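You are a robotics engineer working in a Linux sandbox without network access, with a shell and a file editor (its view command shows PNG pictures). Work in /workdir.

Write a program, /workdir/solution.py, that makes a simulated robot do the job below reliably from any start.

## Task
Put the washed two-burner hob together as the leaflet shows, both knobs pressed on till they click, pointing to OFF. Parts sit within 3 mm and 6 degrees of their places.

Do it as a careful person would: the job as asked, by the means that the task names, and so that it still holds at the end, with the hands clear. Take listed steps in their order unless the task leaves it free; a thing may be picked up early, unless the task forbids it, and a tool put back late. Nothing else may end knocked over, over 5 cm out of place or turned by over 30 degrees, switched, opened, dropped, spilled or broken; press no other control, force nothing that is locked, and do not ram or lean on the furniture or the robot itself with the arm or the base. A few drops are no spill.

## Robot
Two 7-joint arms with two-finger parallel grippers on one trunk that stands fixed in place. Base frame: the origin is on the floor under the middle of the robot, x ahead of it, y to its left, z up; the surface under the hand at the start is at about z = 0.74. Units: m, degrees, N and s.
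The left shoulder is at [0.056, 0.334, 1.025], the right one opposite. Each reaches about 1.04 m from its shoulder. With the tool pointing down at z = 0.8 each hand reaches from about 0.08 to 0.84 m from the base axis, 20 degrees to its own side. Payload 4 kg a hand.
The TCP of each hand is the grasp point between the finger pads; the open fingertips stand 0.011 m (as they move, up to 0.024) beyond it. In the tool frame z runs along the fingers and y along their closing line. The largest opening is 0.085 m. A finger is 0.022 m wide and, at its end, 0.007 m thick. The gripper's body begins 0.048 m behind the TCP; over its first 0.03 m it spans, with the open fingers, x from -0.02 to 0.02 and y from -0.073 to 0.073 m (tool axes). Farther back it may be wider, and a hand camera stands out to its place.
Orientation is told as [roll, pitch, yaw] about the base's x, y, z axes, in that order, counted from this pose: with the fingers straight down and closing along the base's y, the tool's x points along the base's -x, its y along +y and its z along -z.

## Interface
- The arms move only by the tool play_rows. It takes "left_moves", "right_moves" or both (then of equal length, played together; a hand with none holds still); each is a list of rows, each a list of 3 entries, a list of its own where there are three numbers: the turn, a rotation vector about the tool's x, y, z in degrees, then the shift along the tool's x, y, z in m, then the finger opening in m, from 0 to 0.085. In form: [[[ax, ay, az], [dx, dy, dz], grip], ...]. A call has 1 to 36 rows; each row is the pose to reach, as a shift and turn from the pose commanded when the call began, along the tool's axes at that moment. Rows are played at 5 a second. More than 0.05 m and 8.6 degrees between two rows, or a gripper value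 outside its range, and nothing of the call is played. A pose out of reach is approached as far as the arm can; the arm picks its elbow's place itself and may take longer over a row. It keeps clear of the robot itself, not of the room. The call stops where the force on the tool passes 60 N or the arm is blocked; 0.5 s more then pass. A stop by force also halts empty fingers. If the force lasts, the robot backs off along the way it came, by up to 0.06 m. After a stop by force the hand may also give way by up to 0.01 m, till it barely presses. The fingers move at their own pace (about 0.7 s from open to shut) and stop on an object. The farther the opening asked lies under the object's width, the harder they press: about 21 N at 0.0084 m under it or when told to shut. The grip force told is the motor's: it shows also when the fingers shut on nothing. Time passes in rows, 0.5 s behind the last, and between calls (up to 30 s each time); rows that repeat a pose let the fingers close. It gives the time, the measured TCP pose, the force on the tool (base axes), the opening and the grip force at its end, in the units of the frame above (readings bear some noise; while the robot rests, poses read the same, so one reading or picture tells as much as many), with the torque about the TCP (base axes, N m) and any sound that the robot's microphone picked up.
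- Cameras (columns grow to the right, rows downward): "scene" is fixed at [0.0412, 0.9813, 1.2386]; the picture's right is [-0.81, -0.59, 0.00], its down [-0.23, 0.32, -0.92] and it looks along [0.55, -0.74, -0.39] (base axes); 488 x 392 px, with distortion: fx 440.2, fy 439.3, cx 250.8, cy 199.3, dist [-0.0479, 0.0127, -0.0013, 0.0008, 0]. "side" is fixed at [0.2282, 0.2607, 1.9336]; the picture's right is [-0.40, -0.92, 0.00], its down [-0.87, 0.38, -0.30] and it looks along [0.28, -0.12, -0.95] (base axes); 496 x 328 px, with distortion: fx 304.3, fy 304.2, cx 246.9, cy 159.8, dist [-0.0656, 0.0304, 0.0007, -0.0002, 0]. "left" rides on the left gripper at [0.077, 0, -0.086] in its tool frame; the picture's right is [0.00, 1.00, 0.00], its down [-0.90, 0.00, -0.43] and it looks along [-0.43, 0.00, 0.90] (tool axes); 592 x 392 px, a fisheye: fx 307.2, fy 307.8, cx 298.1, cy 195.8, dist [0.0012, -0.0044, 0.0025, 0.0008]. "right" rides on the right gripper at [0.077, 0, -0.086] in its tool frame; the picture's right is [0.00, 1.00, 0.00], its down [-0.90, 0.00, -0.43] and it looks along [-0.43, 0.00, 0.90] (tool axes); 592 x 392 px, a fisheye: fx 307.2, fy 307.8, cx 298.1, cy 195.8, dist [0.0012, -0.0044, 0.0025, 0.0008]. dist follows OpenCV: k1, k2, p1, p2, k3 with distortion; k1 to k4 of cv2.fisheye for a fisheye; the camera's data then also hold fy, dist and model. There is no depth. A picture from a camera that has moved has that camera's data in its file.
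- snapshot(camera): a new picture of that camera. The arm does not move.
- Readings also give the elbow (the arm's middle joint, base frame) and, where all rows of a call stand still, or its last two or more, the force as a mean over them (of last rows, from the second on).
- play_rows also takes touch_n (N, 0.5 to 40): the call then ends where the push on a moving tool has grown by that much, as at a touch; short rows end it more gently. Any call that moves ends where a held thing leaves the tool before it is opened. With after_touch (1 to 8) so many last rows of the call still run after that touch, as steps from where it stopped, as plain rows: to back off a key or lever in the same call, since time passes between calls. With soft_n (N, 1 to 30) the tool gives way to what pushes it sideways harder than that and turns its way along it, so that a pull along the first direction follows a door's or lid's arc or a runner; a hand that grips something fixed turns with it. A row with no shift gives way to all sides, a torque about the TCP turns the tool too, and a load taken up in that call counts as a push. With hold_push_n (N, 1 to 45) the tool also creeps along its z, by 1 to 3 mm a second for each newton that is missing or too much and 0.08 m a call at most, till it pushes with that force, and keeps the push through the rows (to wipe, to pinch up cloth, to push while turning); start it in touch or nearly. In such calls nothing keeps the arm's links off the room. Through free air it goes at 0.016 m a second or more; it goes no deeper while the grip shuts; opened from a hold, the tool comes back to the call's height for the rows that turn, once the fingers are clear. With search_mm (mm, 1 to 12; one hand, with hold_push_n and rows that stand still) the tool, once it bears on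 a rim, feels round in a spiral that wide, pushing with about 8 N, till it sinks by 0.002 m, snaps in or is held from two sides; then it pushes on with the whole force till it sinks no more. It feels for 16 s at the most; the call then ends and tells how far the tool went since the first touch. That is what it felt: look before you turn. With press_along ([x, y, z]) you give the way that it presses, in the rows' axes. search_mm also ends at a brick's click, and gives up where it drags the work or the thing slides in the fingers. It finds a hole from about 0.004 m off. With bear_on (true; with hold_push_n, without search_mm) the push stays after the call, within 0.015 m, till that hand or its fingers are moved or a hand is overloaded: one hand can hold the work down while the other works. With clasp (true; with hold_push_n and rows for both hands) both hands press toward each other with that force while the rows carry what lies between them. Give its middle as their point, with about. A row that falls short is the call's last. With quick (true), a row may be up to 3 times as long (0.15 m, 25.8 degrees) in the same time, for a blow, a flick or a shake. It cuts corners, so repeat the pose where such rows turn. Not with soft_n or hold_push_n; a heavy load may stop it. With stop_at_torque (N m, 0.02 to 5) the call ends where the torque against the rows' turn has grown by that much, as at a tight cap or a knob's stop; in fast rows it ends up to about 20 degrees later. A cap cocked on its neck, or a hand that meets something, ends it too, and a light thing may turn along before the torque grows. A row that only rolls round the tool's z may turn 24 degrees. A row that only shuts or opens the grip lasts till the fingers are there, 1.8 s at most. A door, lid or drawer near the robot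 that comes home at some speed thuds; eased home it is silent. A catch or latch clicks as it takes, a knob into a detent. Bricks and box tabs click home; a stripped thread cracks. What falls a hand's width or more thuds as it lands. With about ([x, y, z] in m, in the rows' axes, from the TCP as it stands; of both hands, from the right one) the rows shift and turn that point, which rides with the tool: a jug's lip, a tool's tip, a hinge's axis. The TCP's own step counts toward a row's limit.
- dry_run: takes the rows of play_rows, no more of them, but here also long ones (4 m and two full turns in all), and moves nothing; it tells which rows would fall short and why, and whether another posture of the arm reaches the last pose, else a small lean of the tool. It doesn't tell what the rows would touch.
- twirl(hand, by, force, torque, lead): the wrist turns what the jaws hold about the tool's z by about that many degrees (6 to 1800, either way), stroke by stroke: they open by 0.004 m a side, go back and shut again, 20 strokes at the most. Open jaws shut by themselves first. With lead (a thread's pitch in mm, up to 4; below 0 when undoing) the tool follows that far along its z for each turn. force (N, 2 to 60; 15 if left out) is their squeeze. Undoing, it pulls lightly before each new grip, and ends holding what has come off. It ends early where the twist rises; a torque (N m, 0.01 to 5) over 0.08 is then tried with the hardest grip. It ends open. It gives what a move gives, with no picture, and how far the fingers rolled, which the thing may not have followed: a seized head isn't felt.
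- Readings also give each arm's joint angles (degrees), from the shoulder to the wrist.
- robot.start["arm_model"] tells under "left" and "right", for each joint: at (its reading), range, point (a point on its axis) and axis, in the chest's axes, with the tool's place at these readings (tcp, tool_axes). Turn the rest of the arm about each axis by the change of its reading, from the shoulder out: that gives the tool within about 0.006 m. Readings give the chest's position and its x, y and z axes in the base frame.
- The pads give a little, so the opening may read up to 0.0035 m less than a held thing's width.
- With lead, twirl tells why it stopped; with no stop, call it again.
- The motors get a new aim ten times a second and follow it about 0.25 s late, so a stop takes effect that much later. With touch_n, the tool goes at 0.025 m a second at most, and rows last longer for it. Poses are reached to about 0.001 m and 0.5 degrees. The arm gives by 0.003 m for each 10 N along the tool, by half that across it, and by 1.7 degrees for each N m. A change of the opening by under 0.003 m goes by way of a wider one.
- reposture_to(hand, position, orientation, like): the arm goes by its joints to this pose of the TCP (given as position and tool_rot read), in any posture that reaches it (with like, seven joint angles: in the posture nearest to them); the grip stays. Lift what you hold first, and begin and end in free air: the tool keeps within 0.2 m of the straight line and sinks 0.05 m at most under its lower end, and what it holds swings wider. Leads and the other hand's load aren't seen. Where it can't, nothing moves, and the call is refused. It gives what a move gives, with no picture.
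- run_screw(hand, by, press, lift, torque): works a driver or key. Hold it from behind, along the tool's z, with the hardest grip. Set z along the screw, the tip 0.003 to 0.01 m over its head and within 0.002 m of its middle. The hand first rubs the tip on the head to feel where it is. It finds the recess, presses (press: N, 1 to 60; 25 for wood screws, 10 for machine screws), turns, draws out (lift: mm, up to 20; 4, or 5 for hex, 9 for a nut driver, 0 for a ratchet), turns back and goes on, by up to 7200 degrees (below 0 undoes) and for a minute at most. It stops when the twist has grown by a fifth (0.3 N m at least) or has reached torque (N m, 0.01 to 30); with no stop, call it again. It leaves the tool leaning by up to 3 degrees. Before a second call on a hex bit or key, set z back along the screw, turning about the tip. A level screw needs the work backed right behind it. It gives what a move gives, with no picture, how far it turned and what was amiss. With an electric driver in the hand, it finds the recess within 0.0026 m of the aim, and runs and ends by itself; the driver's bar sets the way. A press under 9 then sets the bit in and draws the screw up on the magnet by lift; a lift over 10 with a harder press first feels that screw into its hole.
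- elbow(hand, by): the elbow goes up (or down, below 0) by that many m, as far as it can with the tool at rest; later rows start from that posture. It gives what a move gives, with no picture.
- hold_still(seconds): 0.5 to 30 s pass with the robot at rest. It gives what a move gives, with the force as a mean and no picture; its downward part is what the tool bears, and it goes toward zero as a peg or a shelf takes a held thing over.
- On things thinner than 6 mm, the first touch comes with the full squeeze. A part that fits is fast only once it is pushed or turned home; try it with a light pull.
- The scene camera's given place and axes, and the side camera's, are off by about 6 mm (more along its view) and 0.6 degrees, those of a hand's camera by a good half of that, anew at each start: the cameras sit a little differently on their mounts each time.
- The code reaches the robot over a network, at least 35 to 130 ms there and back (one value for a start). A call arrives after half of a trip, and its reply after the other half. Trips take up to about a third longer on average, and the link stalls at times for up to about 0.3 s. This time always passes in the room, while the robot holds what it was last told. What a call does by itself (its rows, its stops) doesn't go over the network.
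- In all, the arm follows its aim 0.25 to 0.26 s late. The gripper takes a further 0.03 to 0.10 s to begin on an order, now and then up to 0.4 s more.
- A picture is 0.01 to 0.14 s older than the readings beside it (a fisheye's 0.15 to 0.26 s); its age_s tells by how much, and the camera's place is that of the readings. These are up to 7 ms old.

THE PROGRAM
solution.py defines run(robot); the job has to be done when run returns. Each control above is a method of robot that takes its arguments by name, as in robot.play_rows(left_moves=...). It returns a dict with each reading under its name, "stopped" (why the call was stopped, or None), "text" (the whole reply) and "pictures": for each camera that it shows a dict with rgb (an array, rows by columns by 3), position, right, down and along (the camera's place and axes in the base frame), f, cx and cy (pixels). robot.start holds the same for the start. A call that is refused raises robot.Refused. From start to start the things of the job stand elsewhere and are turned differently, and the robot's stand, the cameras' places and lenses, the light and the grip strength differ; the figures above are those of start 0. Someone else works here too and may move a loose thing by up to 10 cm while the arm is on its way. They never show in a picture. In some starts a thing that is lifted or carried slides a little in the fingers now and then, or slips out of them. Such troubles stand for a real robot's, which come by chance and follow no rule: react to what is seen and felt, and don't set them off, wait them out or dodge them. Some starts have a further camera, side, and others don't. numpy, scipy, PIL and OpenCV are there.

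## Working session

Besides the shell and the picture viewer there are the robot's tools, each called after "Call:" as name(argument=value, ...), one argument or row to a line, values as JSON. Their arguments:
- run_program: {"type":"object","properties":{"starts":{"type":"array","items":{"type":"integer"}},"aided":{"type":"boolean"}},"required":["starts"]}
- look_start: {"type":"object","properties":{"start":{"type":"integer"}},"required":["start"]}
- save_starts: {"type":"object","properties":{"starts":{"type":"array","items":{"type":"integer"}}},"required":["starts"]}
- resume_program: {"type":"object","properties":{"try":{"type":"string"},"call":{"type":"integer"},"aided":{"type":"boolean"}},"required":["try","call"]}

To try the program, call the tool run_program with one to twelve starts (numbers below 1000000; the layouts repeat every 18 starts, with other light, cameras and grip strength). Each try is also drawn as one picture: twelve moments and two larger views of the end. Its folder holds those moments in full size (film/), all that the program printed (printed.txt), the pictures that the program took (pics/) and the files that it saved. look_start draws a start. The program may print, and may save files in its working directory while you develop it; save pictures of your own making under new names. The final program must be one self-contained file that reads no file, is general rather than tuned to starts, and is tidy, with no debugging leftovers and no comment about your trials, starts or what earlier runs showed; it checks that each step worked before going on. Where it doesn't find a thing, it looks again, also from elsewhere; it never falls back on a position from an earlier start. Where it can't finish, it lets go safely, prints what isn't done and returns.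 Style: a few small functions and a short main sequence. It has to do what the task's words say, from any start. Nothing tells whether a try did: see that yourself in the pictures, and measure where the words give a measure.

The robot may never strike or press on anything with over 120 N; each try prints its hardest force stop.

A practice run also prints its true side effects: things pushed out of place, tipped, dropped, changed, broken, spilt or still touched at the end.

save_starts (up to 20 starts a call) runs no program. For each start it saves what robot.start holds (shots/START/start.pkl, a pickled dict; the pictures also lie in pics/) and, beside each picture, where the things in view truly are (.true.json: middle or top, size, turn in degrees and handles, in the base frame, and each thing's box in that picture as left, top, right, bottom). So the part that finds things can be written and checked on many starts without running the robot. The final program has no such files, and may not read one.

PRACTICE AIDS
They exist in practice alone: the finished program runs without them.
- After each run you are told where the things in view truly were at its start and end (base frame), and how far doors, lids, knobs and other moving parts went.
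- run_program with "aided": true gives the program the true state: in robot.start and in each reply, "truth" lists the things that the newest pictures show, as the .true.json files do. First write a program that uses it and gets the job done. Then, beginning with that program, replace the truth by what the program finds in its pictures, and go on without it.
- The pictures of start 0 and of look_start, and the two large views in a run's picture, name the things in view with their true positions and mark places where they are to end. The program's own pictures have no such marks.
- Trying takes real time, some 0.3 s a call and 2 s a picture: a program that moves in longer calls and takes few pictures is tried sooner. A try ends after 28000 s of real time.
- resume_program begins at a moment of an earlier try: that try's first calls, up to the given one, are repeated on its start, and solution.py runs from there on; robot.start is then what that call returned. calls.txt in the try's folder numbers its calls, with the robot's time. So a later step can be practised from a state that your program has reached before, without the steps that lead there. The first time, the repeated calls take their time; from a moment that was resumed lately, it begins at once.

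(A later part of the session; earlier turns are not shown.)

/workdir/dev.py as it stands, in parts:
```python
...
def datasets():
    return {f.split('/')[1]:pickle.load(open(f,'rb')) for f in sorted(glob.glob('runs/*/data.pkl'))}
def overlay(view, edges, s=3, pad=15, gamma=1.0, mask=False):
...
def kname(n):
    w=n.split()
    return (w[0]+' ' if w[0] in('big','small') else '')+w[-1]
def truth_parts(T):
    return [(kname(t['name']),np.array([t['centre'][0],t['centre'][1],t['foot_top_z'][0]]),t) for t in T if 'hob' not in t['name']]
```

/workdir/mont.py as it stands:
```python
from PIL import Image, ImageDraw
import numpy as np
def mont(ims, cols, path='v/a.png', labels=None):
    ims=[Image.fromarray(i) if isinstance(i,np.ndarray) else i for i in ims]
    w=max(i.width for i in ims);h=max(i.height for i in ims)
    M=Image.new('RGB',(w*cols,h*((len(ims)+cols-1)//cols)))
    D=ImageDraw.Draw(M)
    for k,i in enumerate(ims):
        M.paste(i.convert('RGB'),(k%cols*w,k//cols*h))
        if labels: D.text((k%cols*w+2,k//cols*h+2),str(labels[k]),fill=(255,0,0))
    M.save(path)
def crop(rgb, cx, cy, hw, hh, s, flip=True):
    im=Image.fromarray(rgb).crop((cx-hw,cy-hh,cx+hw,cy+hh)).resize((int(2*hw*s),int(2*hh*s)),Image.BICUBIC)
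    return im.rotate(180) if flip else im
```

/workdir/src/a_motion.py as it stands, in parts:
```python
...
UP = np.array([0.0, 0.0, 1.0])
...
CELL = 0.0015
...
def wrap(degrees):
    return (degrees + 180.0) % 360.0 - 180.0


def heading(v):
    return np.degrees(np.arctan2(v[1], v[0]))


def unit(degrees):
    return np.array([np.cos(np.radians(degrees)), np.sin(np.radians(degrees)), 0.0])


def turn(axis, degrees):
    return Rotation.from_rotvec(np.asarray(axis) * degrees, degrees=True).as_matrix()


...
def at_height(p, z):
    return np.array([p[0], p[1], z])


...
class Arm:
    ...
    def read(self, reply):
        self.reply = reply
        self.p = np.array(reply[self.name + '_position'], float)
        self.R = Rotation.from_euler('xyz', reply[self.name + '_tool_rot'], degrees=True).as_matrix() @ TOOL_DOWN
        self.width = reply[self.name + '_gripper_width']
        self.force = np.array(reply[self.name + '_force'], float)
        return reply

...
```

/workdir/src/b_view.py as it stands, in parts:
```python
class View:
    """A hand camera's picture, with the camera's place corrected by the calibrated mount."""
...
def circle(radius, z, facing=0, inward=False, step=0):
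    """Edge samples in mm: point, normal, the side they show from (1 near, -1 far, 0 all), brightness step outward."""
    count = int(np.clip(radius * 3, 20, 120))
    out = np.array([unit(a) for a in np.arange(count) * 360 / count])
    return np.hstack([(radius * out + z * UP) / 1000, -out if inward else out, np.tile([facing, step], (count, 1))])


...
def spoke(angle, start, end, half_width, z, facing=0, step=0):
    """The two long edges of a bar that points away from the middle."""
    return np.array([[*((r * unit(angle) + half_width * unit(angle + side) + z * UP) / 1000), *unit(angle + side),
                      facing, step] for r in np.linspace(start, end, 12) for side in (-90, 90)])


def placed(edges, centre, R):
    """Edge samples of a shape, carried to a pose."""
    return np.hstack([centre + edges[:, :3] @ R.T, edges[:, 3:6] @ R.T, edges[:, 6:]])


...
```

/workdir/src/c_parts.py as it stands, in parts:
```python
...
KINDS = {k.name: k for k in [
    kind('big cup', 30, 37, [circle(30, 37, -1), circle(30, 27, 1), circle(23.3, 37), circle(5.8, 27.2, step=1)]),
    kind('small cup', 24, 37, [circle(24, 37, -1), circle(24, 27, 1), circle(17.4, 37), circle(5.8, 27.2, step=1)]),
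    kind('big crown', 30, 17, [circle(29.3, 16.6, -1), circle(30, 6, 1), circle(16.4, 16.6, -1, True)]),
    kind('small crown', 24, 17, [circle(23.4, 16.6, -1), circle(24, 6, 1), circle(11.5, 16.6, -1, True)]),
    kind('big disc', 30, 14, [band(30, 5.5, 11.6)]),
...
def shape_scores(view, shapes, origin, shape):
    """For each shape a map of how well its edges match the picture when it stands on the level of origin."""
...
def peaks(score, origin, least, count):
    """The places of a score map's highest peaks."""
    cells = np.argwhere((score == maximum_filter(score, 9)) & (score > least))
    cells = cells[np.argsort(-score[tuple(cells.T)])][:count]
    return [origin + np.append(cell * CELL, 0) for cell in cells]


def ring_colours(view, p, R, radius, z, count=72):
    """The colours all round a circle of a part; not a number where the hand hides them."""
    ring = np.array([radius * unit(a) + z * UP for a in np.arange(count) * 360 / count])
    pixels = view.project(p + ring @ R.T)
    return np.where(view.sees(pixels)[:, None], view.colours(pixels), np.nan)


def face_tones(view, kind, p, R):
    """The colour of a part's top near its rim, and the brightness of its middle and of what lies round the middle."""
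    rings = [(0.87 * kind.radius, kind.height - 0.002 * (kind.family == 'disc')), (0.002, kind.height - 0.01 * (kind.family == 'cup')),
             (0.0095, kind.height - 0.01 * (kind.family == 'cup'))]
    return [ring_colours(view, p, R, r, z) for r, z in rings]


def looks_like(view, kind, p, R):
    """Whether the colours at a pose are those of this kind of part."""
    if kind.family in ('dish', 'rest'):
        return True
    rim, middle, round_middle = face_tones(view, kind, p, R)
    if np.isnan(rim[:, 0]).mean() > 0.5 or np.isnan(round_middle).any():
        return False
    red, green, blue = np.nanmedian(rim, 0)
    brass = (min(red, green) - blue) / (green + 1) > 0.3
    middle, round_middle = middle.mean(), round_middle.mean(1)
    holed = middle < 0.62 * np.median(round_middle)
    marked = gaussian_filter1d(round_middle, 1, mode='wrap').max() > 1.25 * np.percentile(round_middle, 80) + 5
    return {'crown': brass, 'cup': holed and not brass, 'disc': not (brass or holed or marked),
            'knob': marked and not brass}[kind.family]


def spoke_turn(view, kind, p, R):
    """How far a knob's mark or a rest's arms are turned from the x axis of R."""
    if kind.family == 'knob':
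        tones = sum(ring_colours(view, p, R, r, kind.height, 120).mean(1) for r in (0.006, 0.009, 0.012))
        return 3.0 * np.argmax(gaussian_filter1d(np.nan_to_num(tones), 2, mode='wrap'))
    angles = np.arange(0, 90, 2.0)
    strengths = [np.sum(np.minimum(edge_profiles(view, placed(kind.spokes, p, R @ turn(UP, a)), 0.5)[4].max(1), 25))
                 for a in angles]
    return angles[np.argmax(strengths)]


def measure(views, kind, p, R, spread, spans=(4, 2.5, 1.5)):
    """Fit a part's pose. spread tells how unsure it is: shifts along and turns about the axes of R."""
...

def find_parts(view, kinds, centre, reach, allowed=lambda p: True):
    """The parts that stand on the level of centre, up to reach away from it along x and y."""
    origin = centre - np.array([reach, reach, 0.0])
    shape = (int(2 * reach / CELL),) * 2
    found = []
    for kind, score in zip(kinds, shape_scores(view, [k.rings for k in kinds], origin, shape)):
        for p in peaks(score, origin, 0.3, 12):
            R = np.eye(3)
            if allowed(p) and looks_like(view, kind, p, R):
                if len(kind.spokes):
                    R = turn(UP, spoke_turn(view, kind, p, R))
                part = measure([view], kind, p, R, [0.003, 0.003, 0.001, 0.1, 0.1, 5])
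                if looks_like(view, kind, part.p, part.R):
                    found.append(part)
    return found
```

View /workdir/v/a.png

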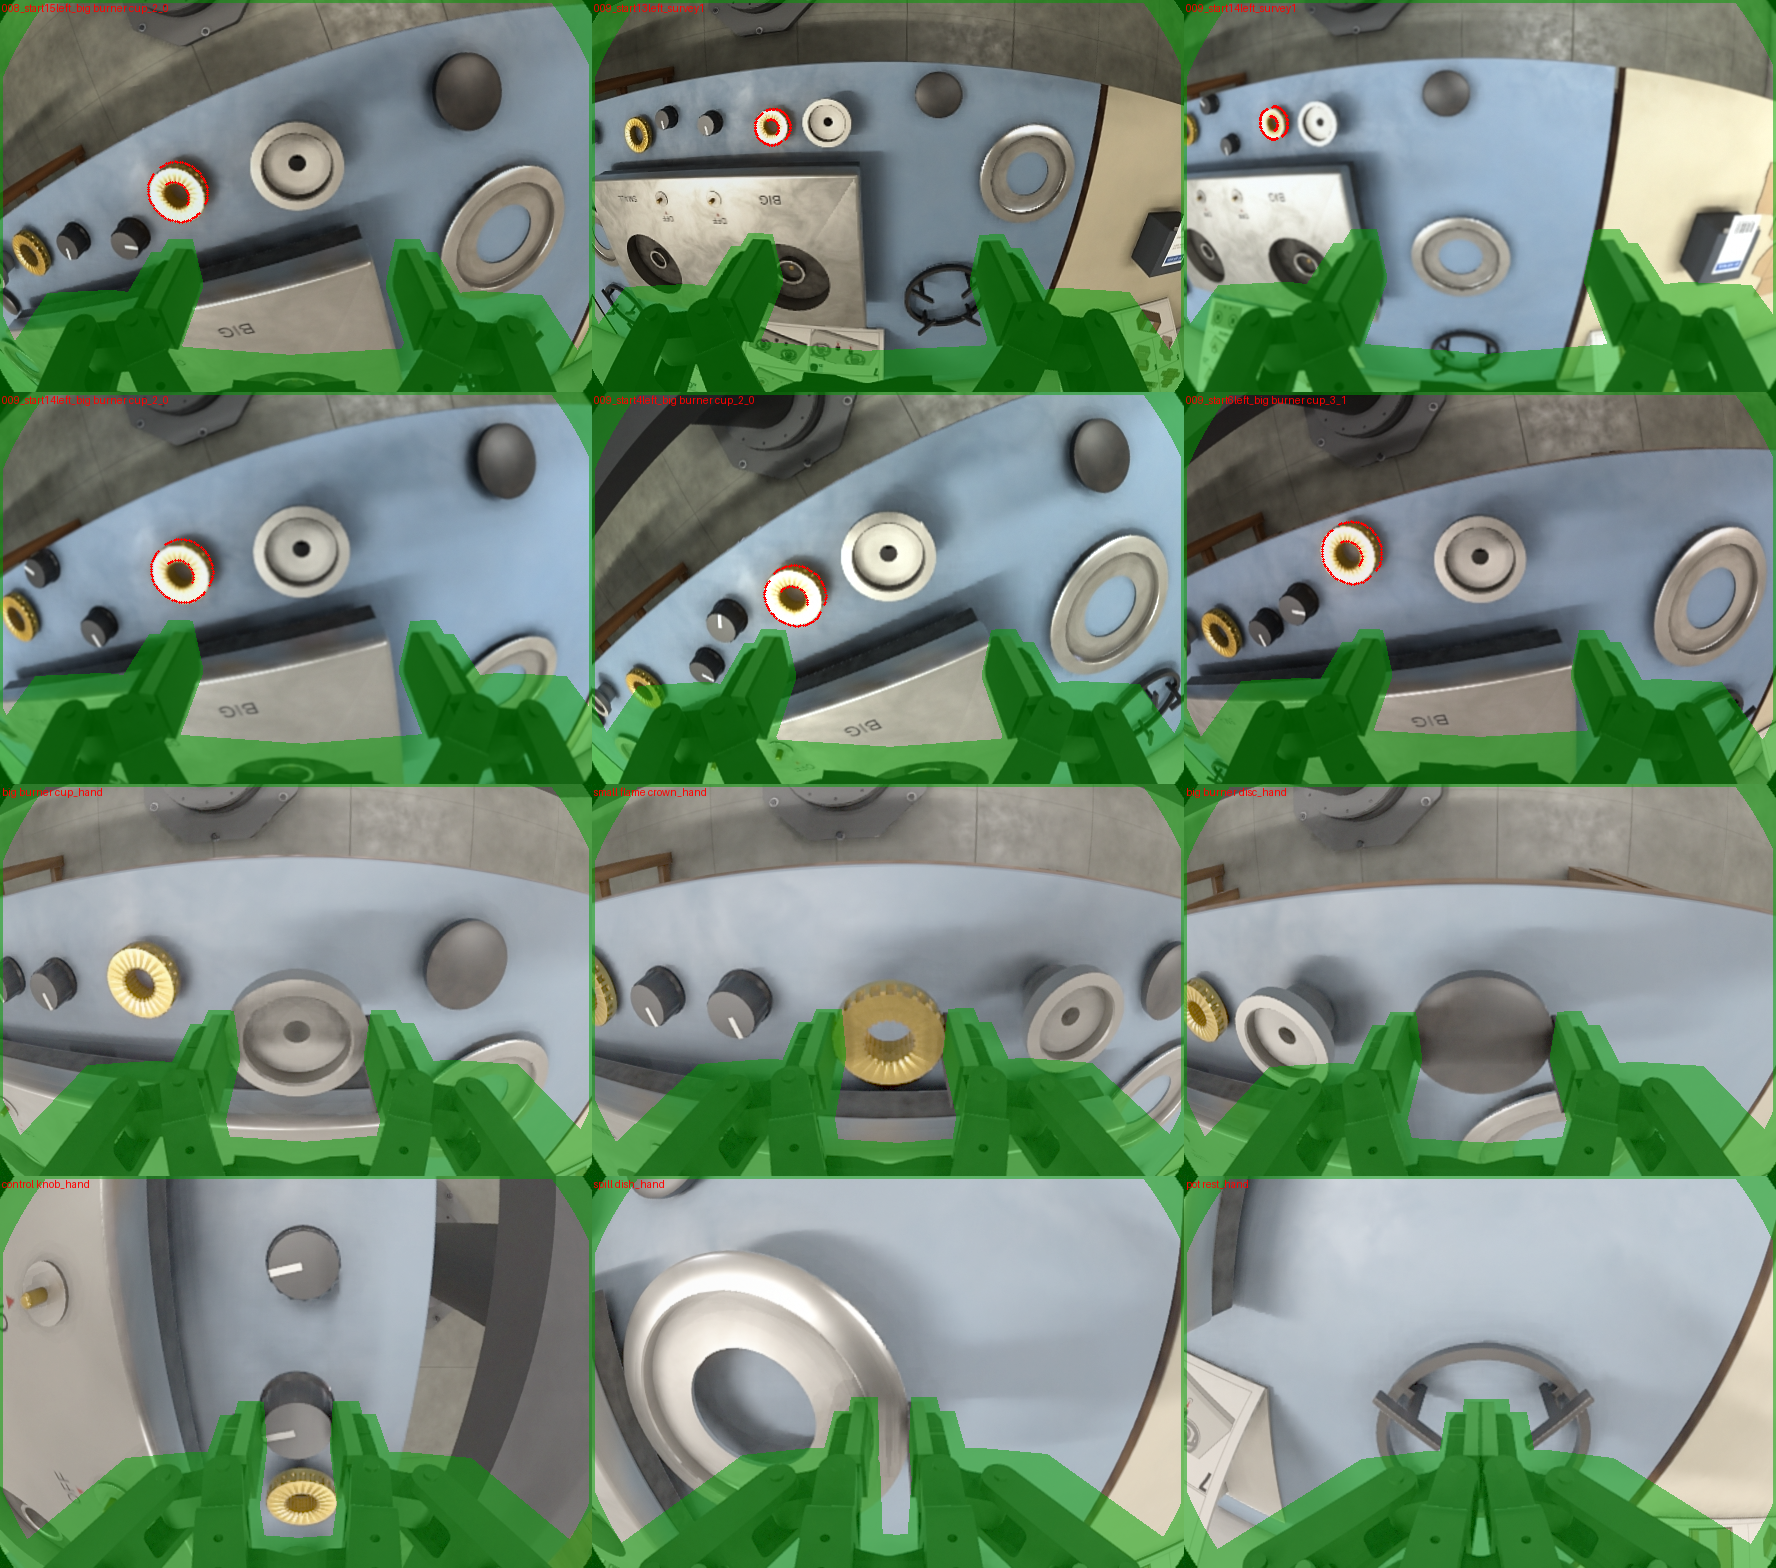

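```bash
cd /workdir && python - <<'E'
s=open('src/c_parts.py').read()
a=s.index('def face_tones(');b=s.index('def spoke_turn(')
s=s[:a]+'''def looks_like(view, kind, p, R):
    """Whether a pose shows this kind's looks: a crown is brass, a cup has a hole, a disc is plain, a knob is marked."""
    if kind.family in ('dish', 'rest'):
        return True
    face = np.array([ring_colours(view, p, R, r * kind.radius, kind.height - 0.001, 36)
                     for r in np.linspace(0.05, 0.85, 9)])
    floor = kind.height - 0.01 * (kind.family == 'cup')
    middle, around = (ring_colours(view, p, R, r, floor).mean(1) for r in (0.002, 0.0095))
    if np.isnan(face).mean() > 0.3 or np.isnan(around).any():
        return False
    red, green, blue = np.moveaxis(face, -1, 0)
    brass = np.nanpercentile((np.minimum(red, green) - blue) / (green + 10), 88) > 0.25
    plain = np.percentile(np.nan_to_num(np.abs(np.diff(np.log(face.mean(2) + 15), 2, axis=0))).max(0), 75) < 0.16
    holed = middle.mean() < 0.6 * np.median(around)
    marked = gaussian_filter1d(around, 1, mode='wrap').max() > 1.2 * (np.percentile(around, 80) + 4)
    return {'crown': brass, 'cup': holed and not brass, 'disc': plain, 'knob': marked and not brass}[kind.family]


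'''+s[b:]
a=s.index('def find_parts(')
s=s[:a]+'''def gap(a, b):
    """The level distance between two places."""
    return np.linalg.norm(a[:2] - b[:2])


def distinct(parts):
    """Of parts that claim the same spot, the one that was seen best."""
    kept = []
    for part in sorted(parts, key=lambda part: -part.share):
        if all(gap(part.p, other.p) > 0.8 * min(part.kind.radius + other.kind.radius, 0.06) for other in kept):
            kept.append(part)
    return kept


def find_parts(view, kinds, centre, reach, allowed):
    """The parts that stand on the level of centre, up to reach away from it along x and y."""
    origin = centre - np.array([reach, reach, 0.0])
    shape = (int(2 * reach / CELL),) * 2
    found = []
    for kind, score in zip(kinds, shape_scores(view, [k.rings for k in kinds], origin, shape)):
        for p in peaks(score, origin, 0.2, 12):
            R = np.eye(3)
            if allowed(p) and looks_like(view, kind, p, R):
                if len(kind.spokes):
                    R = turn(UP, spoke_turn(view, kind, p, R))
                part = measure([view], kind, p, R, [0.003, 0.003, 0.001, 0.1, 0.1, 5])
                if part.share > 0.55 and looks_like(view, kind, part.p, part.R):
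                    found.append(part)
    return distinct(found)
'''
open('src/c_parts.py','w').write(s)
E
cat > t6.py <<'E'
exec(open('dev.py').read())
import time
from collections import defaultdict
D=datasets(); C=pickle.load(open('cal.pkl','rb'))
good=defaultdict(list); 
for run,d in D.items():
  TP=truth_parts(d['truth'])
  hob=np.array([t for t in d['truth'] if 'hob' in t['name']][0]['centre'])
  allowed=lambda p: p[0]<hob[0]-0.15 or abs(p[1]-hob[1])>0.27
  allf=[]; t0=time.time()
  for key,s in d.items():
    if key=='truth' or (run,s['arm']) not in C: continue
    if 'survey' not in key and 'thing' not in s: continue
    v=View(s,np.array(C[run,s['arm']][:6]) )
    if 'survey' in key:
      F=find_parts(v,list(KINDS.values()),np.array([s['tcp'][0]+0.05,s['tcp'][1],0.74]),0.36,allowed); allf+=F
    else:
      F=find_parts(v,list(KINDS.values()),at_height(s['thing']['centre'],0.74),0.17,allowed)
      if not any(f.kind.name==kname(s['thing']['name']) and gap(f.p,np.array(s['thing']['centre']))<0.005 for f in F): print('MISSED',run,key)
    for f in F:
        n,q,t=min(TP,key=lambda t:np.linalg.norm(t[1]-f.p)); dd=np.linalg.norm(q-f.p)
        if n==f.kind.name and dd<0.008: good[n,'survey' in key].append([f.share,dd*1000,(heading(f.R[:,0])-t['yaw'])%90-45 if n=='rest' else wrap(heading(f.R[:,0])-t['yaw']-90) if n=='knob' else 0])
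        else: print('false',run,key,f.kind.name,round(f.share,2),n,round(dd*1000))
  F=distinct(allf)
  print(run,len(F),[n for n,q,t in TP if not any(f.kind.name==n and gap(f.p,q)<0.006 for f in F)],round(time.time()-t0))
for k,g in sorted(good.items()): print(k,len(g),np.percentile(g,[0,50,100],axis=0).T.round(2).tolist())
E
python t6.py
```

```text
008_start0 12 [] 51
false 008_start15 left_survey1 small disc 0.57 big disc 219
false 008_start15 left_big burner cup_2_1 big disc 0.7 dish 7
false 008_start15 right_survey1 small disc 0.56 small cup 78
false 008_start15 right_survey3 big disc 0.77 dish 8
008_start15 14 [] 40
false 009_start13 left_big burner disc_5_1 big disc 0.84 dish 9
false 009_start13 right_survey1 small disc 0.71 small disc 136
MISSED 009_start13 right_small burner disc_1_0
009_start13 13 [] 39
009_start14 12 [] 38
false 009_start4 left_big burner cup_2_1 big disc 0.6 dish 12
009_start4 8 ['small cup', 'dish', 'small disc', 'rest'] 20
false 009_start6 left_big burner cup_3_1 big disc 0.56 big cup 83
false 009_start6 right_survey3 rest 0.61 dish 4
false 009_start6 right_small burner disc_2_0 big disc 0.79 dish 8
false 009_start6 right_small burner disc_2_1 big disc 0.68 dish 7
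009_start6 12 [] 35
('big crown', False) 34 [[0.66, 0.82, 0.92], [0.26, 1.04, 2.25], [0.0, 0.0, 0.0]]
('big crown', True) 12 [[0.68, 0.86, 0.96], [0.54, 1.12, 2.23], [0.0, 0.0, 0.0]]
('big cup', False) 30 [[0.76, 0.85, 0.99], [0.86, 1.49, 2.2], [0.0, 0.0, 0.0]]
('big cup', True) 12 [[0.79, 0.93, 0.99], [0.6, 1.5, 2.68], [0.0, 0.0, 0.0]]
('big disc', False) 23 [[0.91, 0.99, 1.0], [0.25, 1.53, 2.88], [0.0, 0.0, 0.0]]
('big disc', True) 12 [[0.91, 0.99, 1.0], [0.65, 1.99, 3.22], [0.0, 0.0, 0.0]]
('dish', False) 31 [[0.71, 0.8, 0.92], [0.37, 0.74, 2.72], [0.0, 0.0, 0.0]]
('dish', True) 32 [[0.78, 0.89, 0.98], [0.31, 1.03, 3.27], [0.0, 0.0, 0.0]]
('knob', False) 75 [[0.63, 0.74, 0.87], [0.42, 1.59, 3.48], [-6.59, 0.72, 7.14]]
('knob', True) 26 [[0.73, 0.86, 0.95], [0.26, 1.53, 2.97], [-5.7, -1.92, 6.86]]
('rest', False) 21 [[0.81, 0.86, 0.92], [0.57, 1.31, 2.99], [-0.64, 0.18, 0.61]]
('rest', True) 29 [[0.78, 0.87, 0.93], [0.9, 1.8, 3.74], [-1.21, 0.07, 39.39]]
('small crown', False) 36 [[0.66, 0.91, 1.0], [0.44, 1.32, 2.0], [0.0, 0.0, 0.0]]
('small crown', True) 15 [[0.78, 0.94, 1.0], [0.43, 1.38, 1.99], [0.0, 0.0, 0.0]]
('small cup', False) 27 [[0.72, 0.85, 0.95], [0.1, 0.86, 1.74], [0.0, 0.0, 0.0]]
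('small cup', True) 14 [[0.83, 0.91, 1.0], [0.42, 1.0, 2.47], [0.0, 0.0, 0.0]]
('small disc', False) 16 [[0.56, 0.96, 1.0], [0.39, 0.85, 4.81], [0.0, 0.0, 0.0]]
('small disc', True) 11 [[0.92, 0.99, 1.0], [0.54, 1.0, 2.88], [0.0, 0.0, 0.0]]
```

```bash
cd /workdir && cat > t7.py <<'E'
exec(open('dev.py').read())
D=datasets(); C=pickle.load(open('cal.pkl','rb'))
from collections import defaultdict
G=defaultdict(list)
for run,d in D.items():
  groups=defaultdict(list)
  for key,s in d.items():
    if key!='truth' and 'thing' in s and (run,s['arm']) in C: groups[key[:-2]].append(s)
  for g,ss in groups.items():
    if len(ss)==2: G[kname(ss[0]['thing']['name'])].append((run,ss,np.array(C[run,ss[0]['arm']])))
ims=[];labs=[]
R_=[]
for run,ss,c in G['knob']:
    vs=[View(s,c[:6]) for s in ss]; t=ss[0]['thing']; z=c[8]-0.066
    def model(x): return placed(np.vstack([circle(x[3],x[4]),circle(x[5],x[8],1),spoke(0,2,13,x[6],x[7],step=-1)]),np.array([x[0],x[1],z]),turn(UP,x[2]))
    P=measure(vs,KINDS['knob'],at_height(t['centre'],z),turn(UP,t['yaw']+90),[0.002,0.002,0.0001,0.1,0.1,1])
    x,sh=fit(vs,model,[P.p[0],P.p[1],t['yaw']+90,15.3,22,17.2,1.5,22,0],[0.001,0.001,3,0.5,0.5,0.5,0.3,0.5,0.1],spans=(3,2,1.5))
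    print(run,round(wrap(x[2]-t['yaw']-90),1),x[3:],round(sh,2)); R_.append(x[3:])
    for v in vs: ims.append(overlay(v,model(x),s=300,pad=8,gamma=0.6)); labs.append(run)
print(np.median(R_,0))
mont(ims[:18],6,labels=labs)
pickle.dump(G,open('G.pkl','wb'))
E
python t7.py
```

```text
008_start0 0.1 [15.21 21.9  17.33  1.55 21.98 -0.02] 0.67
008_start0 0.3 [15.25 22.06 17.33  1.53 22.04 -0.01] 0.69
008_start15 0.3 [14.8  22.8  17.67  1.63 22.58 -0.  ] 0.91
008_start15 -0.3 [15.21 21.96 17.33  1.56 22.16 -0.01] 0.71Traceback (most recent call last):
  File "/workdir/t7.py", line 17, in <module>
    x,sh=fit(vs,model,[P.p[0],P.p[1],t['yaw']+90,15.3,22,17.2,1.5,22,0],[0.001,0.001,3,0.5,0.5,0.5,0.3,0.5,0.1],spans=(3,2,1.5))
         ~~~^^^^^^^^^^^^^^^^^^^^^^^^^^^^^^^^^^^^^^^^^^^^^^^^^^^^^^^^^^^^^^^^^^^^^^^^^^^^^^^^^^^^^^^^^^^^^^^^^^^^^^^^^^^^^^^^^^^^
  File "src", line 289, in fit
    return func(*args, **kwargs)
    result = call_minpack(vector_fun.fun, x0, vector_fun.jac, ftol, xtol, gtol,
                          max_nfev, x_scale, jac_method=jac)
    x, info, status = _minpack._lmder(
                      ~~~~~~~~~~~~~~~^
        fun, jac, xp.astype(x0, x0.dtype), (), full_output, col_deriv,
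        ^^^^^^^^^^^^^^^^^^^^^^^^^^^^^^^^^^^^^^^^^^^^^^^^^^^^^^^^^^^^^^
        ftol, xtol, gtol, max_nfev, factor, diag)
        ^^^^^^^^^^^^^^^^^^^^^^^^^^^^^^^^^^^^^^^^^
    self._update_fun()
    ~~~~~~~~~~~~~~~~^^
    self.f = self.fun_wrapped(xp_copy(self.x))
             ~~~~~~~~~~~~~~~~^^^^^^^^^^^^^^^^^
    return np.atleast_1d(self.fun(x))
                         ~~~~~~~~^^^
    return self.f(x, *self.args, **self.kwargs)
           ~~~~~~^^^^^^^^^^^^^^^^^^^^^^^^^^^^^^
  File "src", line 283, in residuals
  File "src", line 279, in misses
IndexError: index 121 is out of bounds for axis 0 with size 121
```

View /workdir/v/a.png

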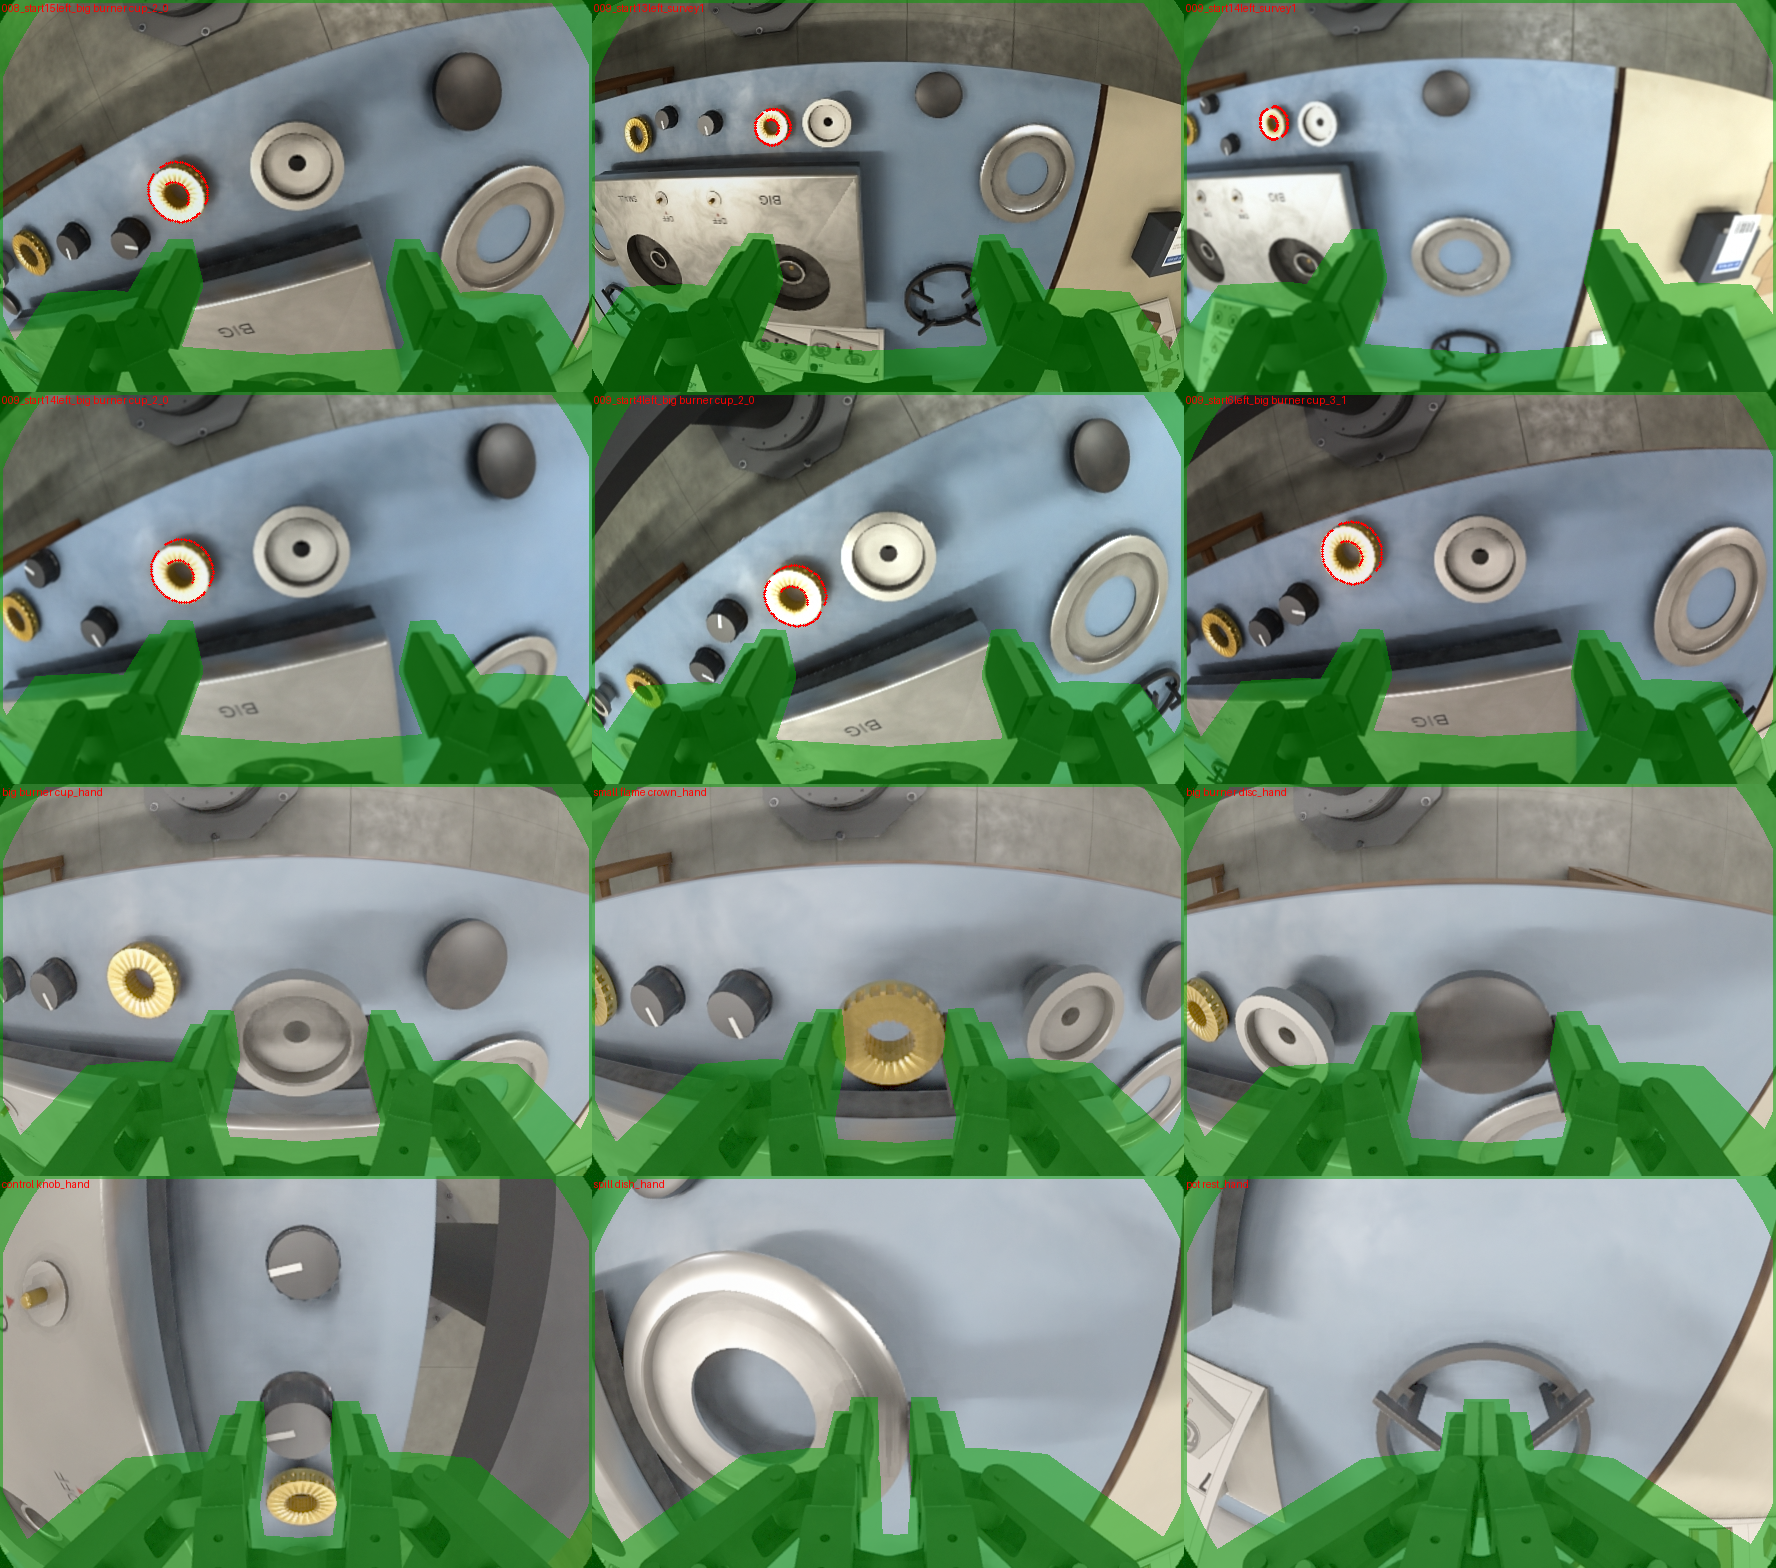

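```bash
cd /workdir && cat >> dev.py <<'E'
def circ(radius, z, facing=0, inward=False, step=0, count=60):
    out = np.array([unit(a) for a in np.arange(count) * 360 / count])
    return np.hstack([(radius * out + z * UP) / 1000, -out if inward else out, np.tile([facing, step], (count, 1))])
E
python - <<'E'
s=open('/workdir/t7.py').read()
s=s.replace("np.vstack([circle(x[3],x[4]),circle(x[5],x[8],1),spoke(0,2,13,x[6],x[7],step=-1)])","np.vstack([circ(x[3],x[4],-1),circ(x[9],x[10],1),circ(x[5],x[8],1),spoke(0,2,13,x[6],x[7],step=-1)])")
s=s.replace("15.3,22,17.2,1.5,22,0],[0.001,0.001,3,0.5,0.5,0.5,0.3,0.5,0.1]","15.3,22,17.2,1.5,22,0,14.4,22],[0.001,0.001,3,0.5,0.1,0.5,0.3,0.5,0.1,0.5,0.1]")
s=s.replace("mont(ims[:18],6","mont(ims[:12],6")
open('/workdir/t7.py','w').write(s)
E
rm v/a.png; python t7.py
```

```text
008_start0 -0.5 [15.2  21.98 17.91  1.62 21.96 -0.01 14.63 21.99] 0.87
008_start0 0.0 [15.24 21.98 17.76  1.6  22.17 -0.   14.5  22.  ] 0.91
008_start15 0.3 [15.41 21.98 17.7   1.62 22.57  0.   14.48 22.  ] 0.92
008_start15 -0.1 [14.83 21.99 17.8   1.65 22.46 -0.   14.49 22.  ] 0.92
009_start13 -0.1 [15.43 21.98 17.74  1.58 22.4   0.   14.45 22.  ] 0.9
009_start13 0.1 [15.31 21.98 17.72  1.61 22.11  0.   14.41 22.  ] 0.92
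009_start14 0.2 [15.55 21.98 17.48  1.71 22.18  0.   14.4  22.  ] 0.9
009_start14 -0.2 [15.15 21.98 17.7   1.63 22.06  0.   14.48 21.99] 0.89
009_start4 -0.3 [15.44 21.99 17.71  1.69 22.2   0.   14.56 22.  ] 0.9
009_start6 -0.6 [15.48 21.98 17.77  1.64 22.09  0.   14.58 21.99] 0.89
009_start6 -0.4 [15.16 21.99 17.55  1.66 22.88  0.01 14.35 22.01] 0.89
[15.31 21.98 17.72  1.63 22.18  0.   14.48 22.  ]
```

View /workdir/v/a.png

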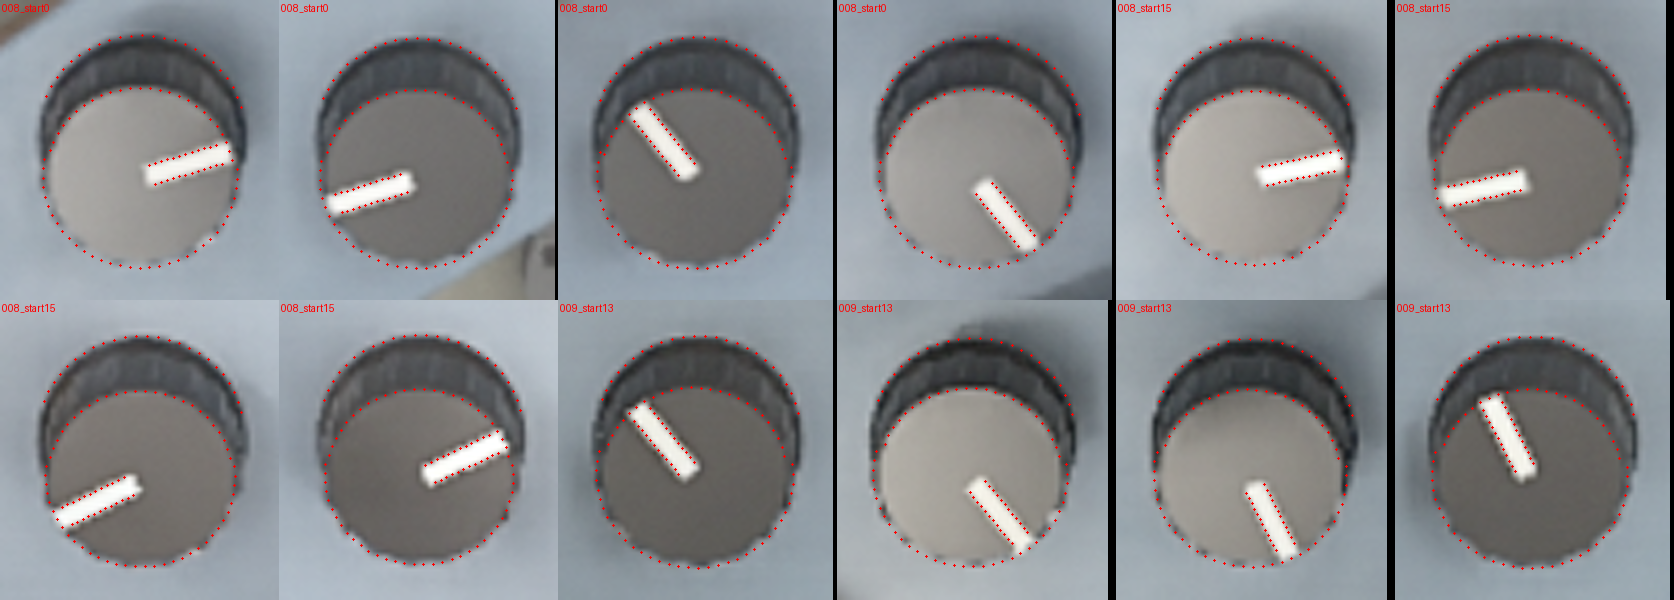

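```bash
cd /workdir && cat > t8.py <<'E'
exec(open('dev.py').read())
G=pickle.load(open('G.pkl','rb'))
M={'big cup':[(30,37,-1,0),(30,37,1,0),(30,27,1,0),(23.3,37,1,0),(23.3,37,-1,0),(5.8,27.2,0,1)],
'small cup':[(24,37,-1,0),(24,37,1,0),(24,27,1,0),(17.4,37,1,0),(17.4,37,-1,0),(5.8,27.2,0,1)],
'big crown':[(29.3,16.6,-1,0),(29.3,16.6,1,0),(30,6,1,0),(16.4,16.6,1,0),(16.4,0,-1,0)],
'small crown':[(23.4,16.6,-1,0),(23.4,16.6,1,0),(24,6,1,0),(11.5,16.6,1,0),(11.5,0,-1,0)],
'big disc':[(30,11.6,-1,0),(30,5.5,1,0),(29.5,11.6,1,0)],
'small disc':[(24,11.6,-1,0),(24,5.5,1,0),(23.5,11.6,1,0)],
'dish':[(77.8,12,-1,0),(77.8,11,1,0),(62.65,12,1,0),(62.65,12,-1,0),(34.5,1,1,0),(34.5,1,-1,0)],
}
ims=[];labs=[]
for n,m in M.items():
  R_=[];SH=[]
  for j,(run,ss,c) in enumerate(G[n]):
    vs=[View(s,c[:6]) for s in ss]; t=ss[0]['thing']; z=c[8]-0.066
    def model(x): return placed(np.vstack([circ(x[2+i],zz,f,step=st) for i,(r,zz,f,st) in enumerate(m)]),np.array([x[0],x[1],z]),np.eye(3))
    P=measure(vs,KINDS[n],at_height(t['centre'],z),np.eye(3),[0.002,0.002,0.0001,0.1,0.1,1])
    x,sh=fit(vs,model,[P.p[0],P.p[1]]+[a[0] for a in m],[0.001,0.001]+[0.4]*len(m),spans=(2,1.5,1.5))
    R_.append(x[2:]);SH.append(sh)
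    if j in(0,2): ims.append(overlay(vs[0],model(x),s=330,pad=8,gamma=0.8)); labs.append(n)
  print(n,np.median(R_,0),np.std(R_,0),np.round(SH,2))
mont(ims,5,labels=labs)
E
rm v/a.png; python t8.py
```

```text
big cup [30.07 29.94 30.07 23.54 23.01  5.76] [0.05 0.09 0.19 0.15 0.15 0.08] [0.9  0.94 0.9  0.94 0.94 0.93]
small cup [23.98 24.05 24.11 17.56 17.01  5.8 ] [0.04 0.06 0.13 0.06 0.13 0.05] [0.86 0.89 0.87 0.87 0.88]
big crown [29.19 29.02 29.83 16.51 16.92] [0.09 0.11 0.07 0.05 0.07] [0.83 0.81 0.79 0.81 0.77]
small crown [23.24 23.04 23.86 11.57 11.02] [0.14 0.11 0.15 0.17 0.18] [0.86 0.9  0.77 0.84 0.89 0.82]
big disc [30.06 30.03 29.1 ] [0.06 0.08 0.51] [0.89 0.87 0.86 0.98 0.89 0.89]
small disc [24.05 23.95 23.18] [0.06 0.1  0.19] [0.85 0.9  0.81 0.86 0.83]
dish [77.89 77.8  62.56 62.53 34.58 34.38] [0.09 0.03 0.08 0.09 0.08 0.5 ] [0.8  0.78 0.87 0.83 0.83 0.83 0.83 0.81 0.87 0.87 0.8 ]
```

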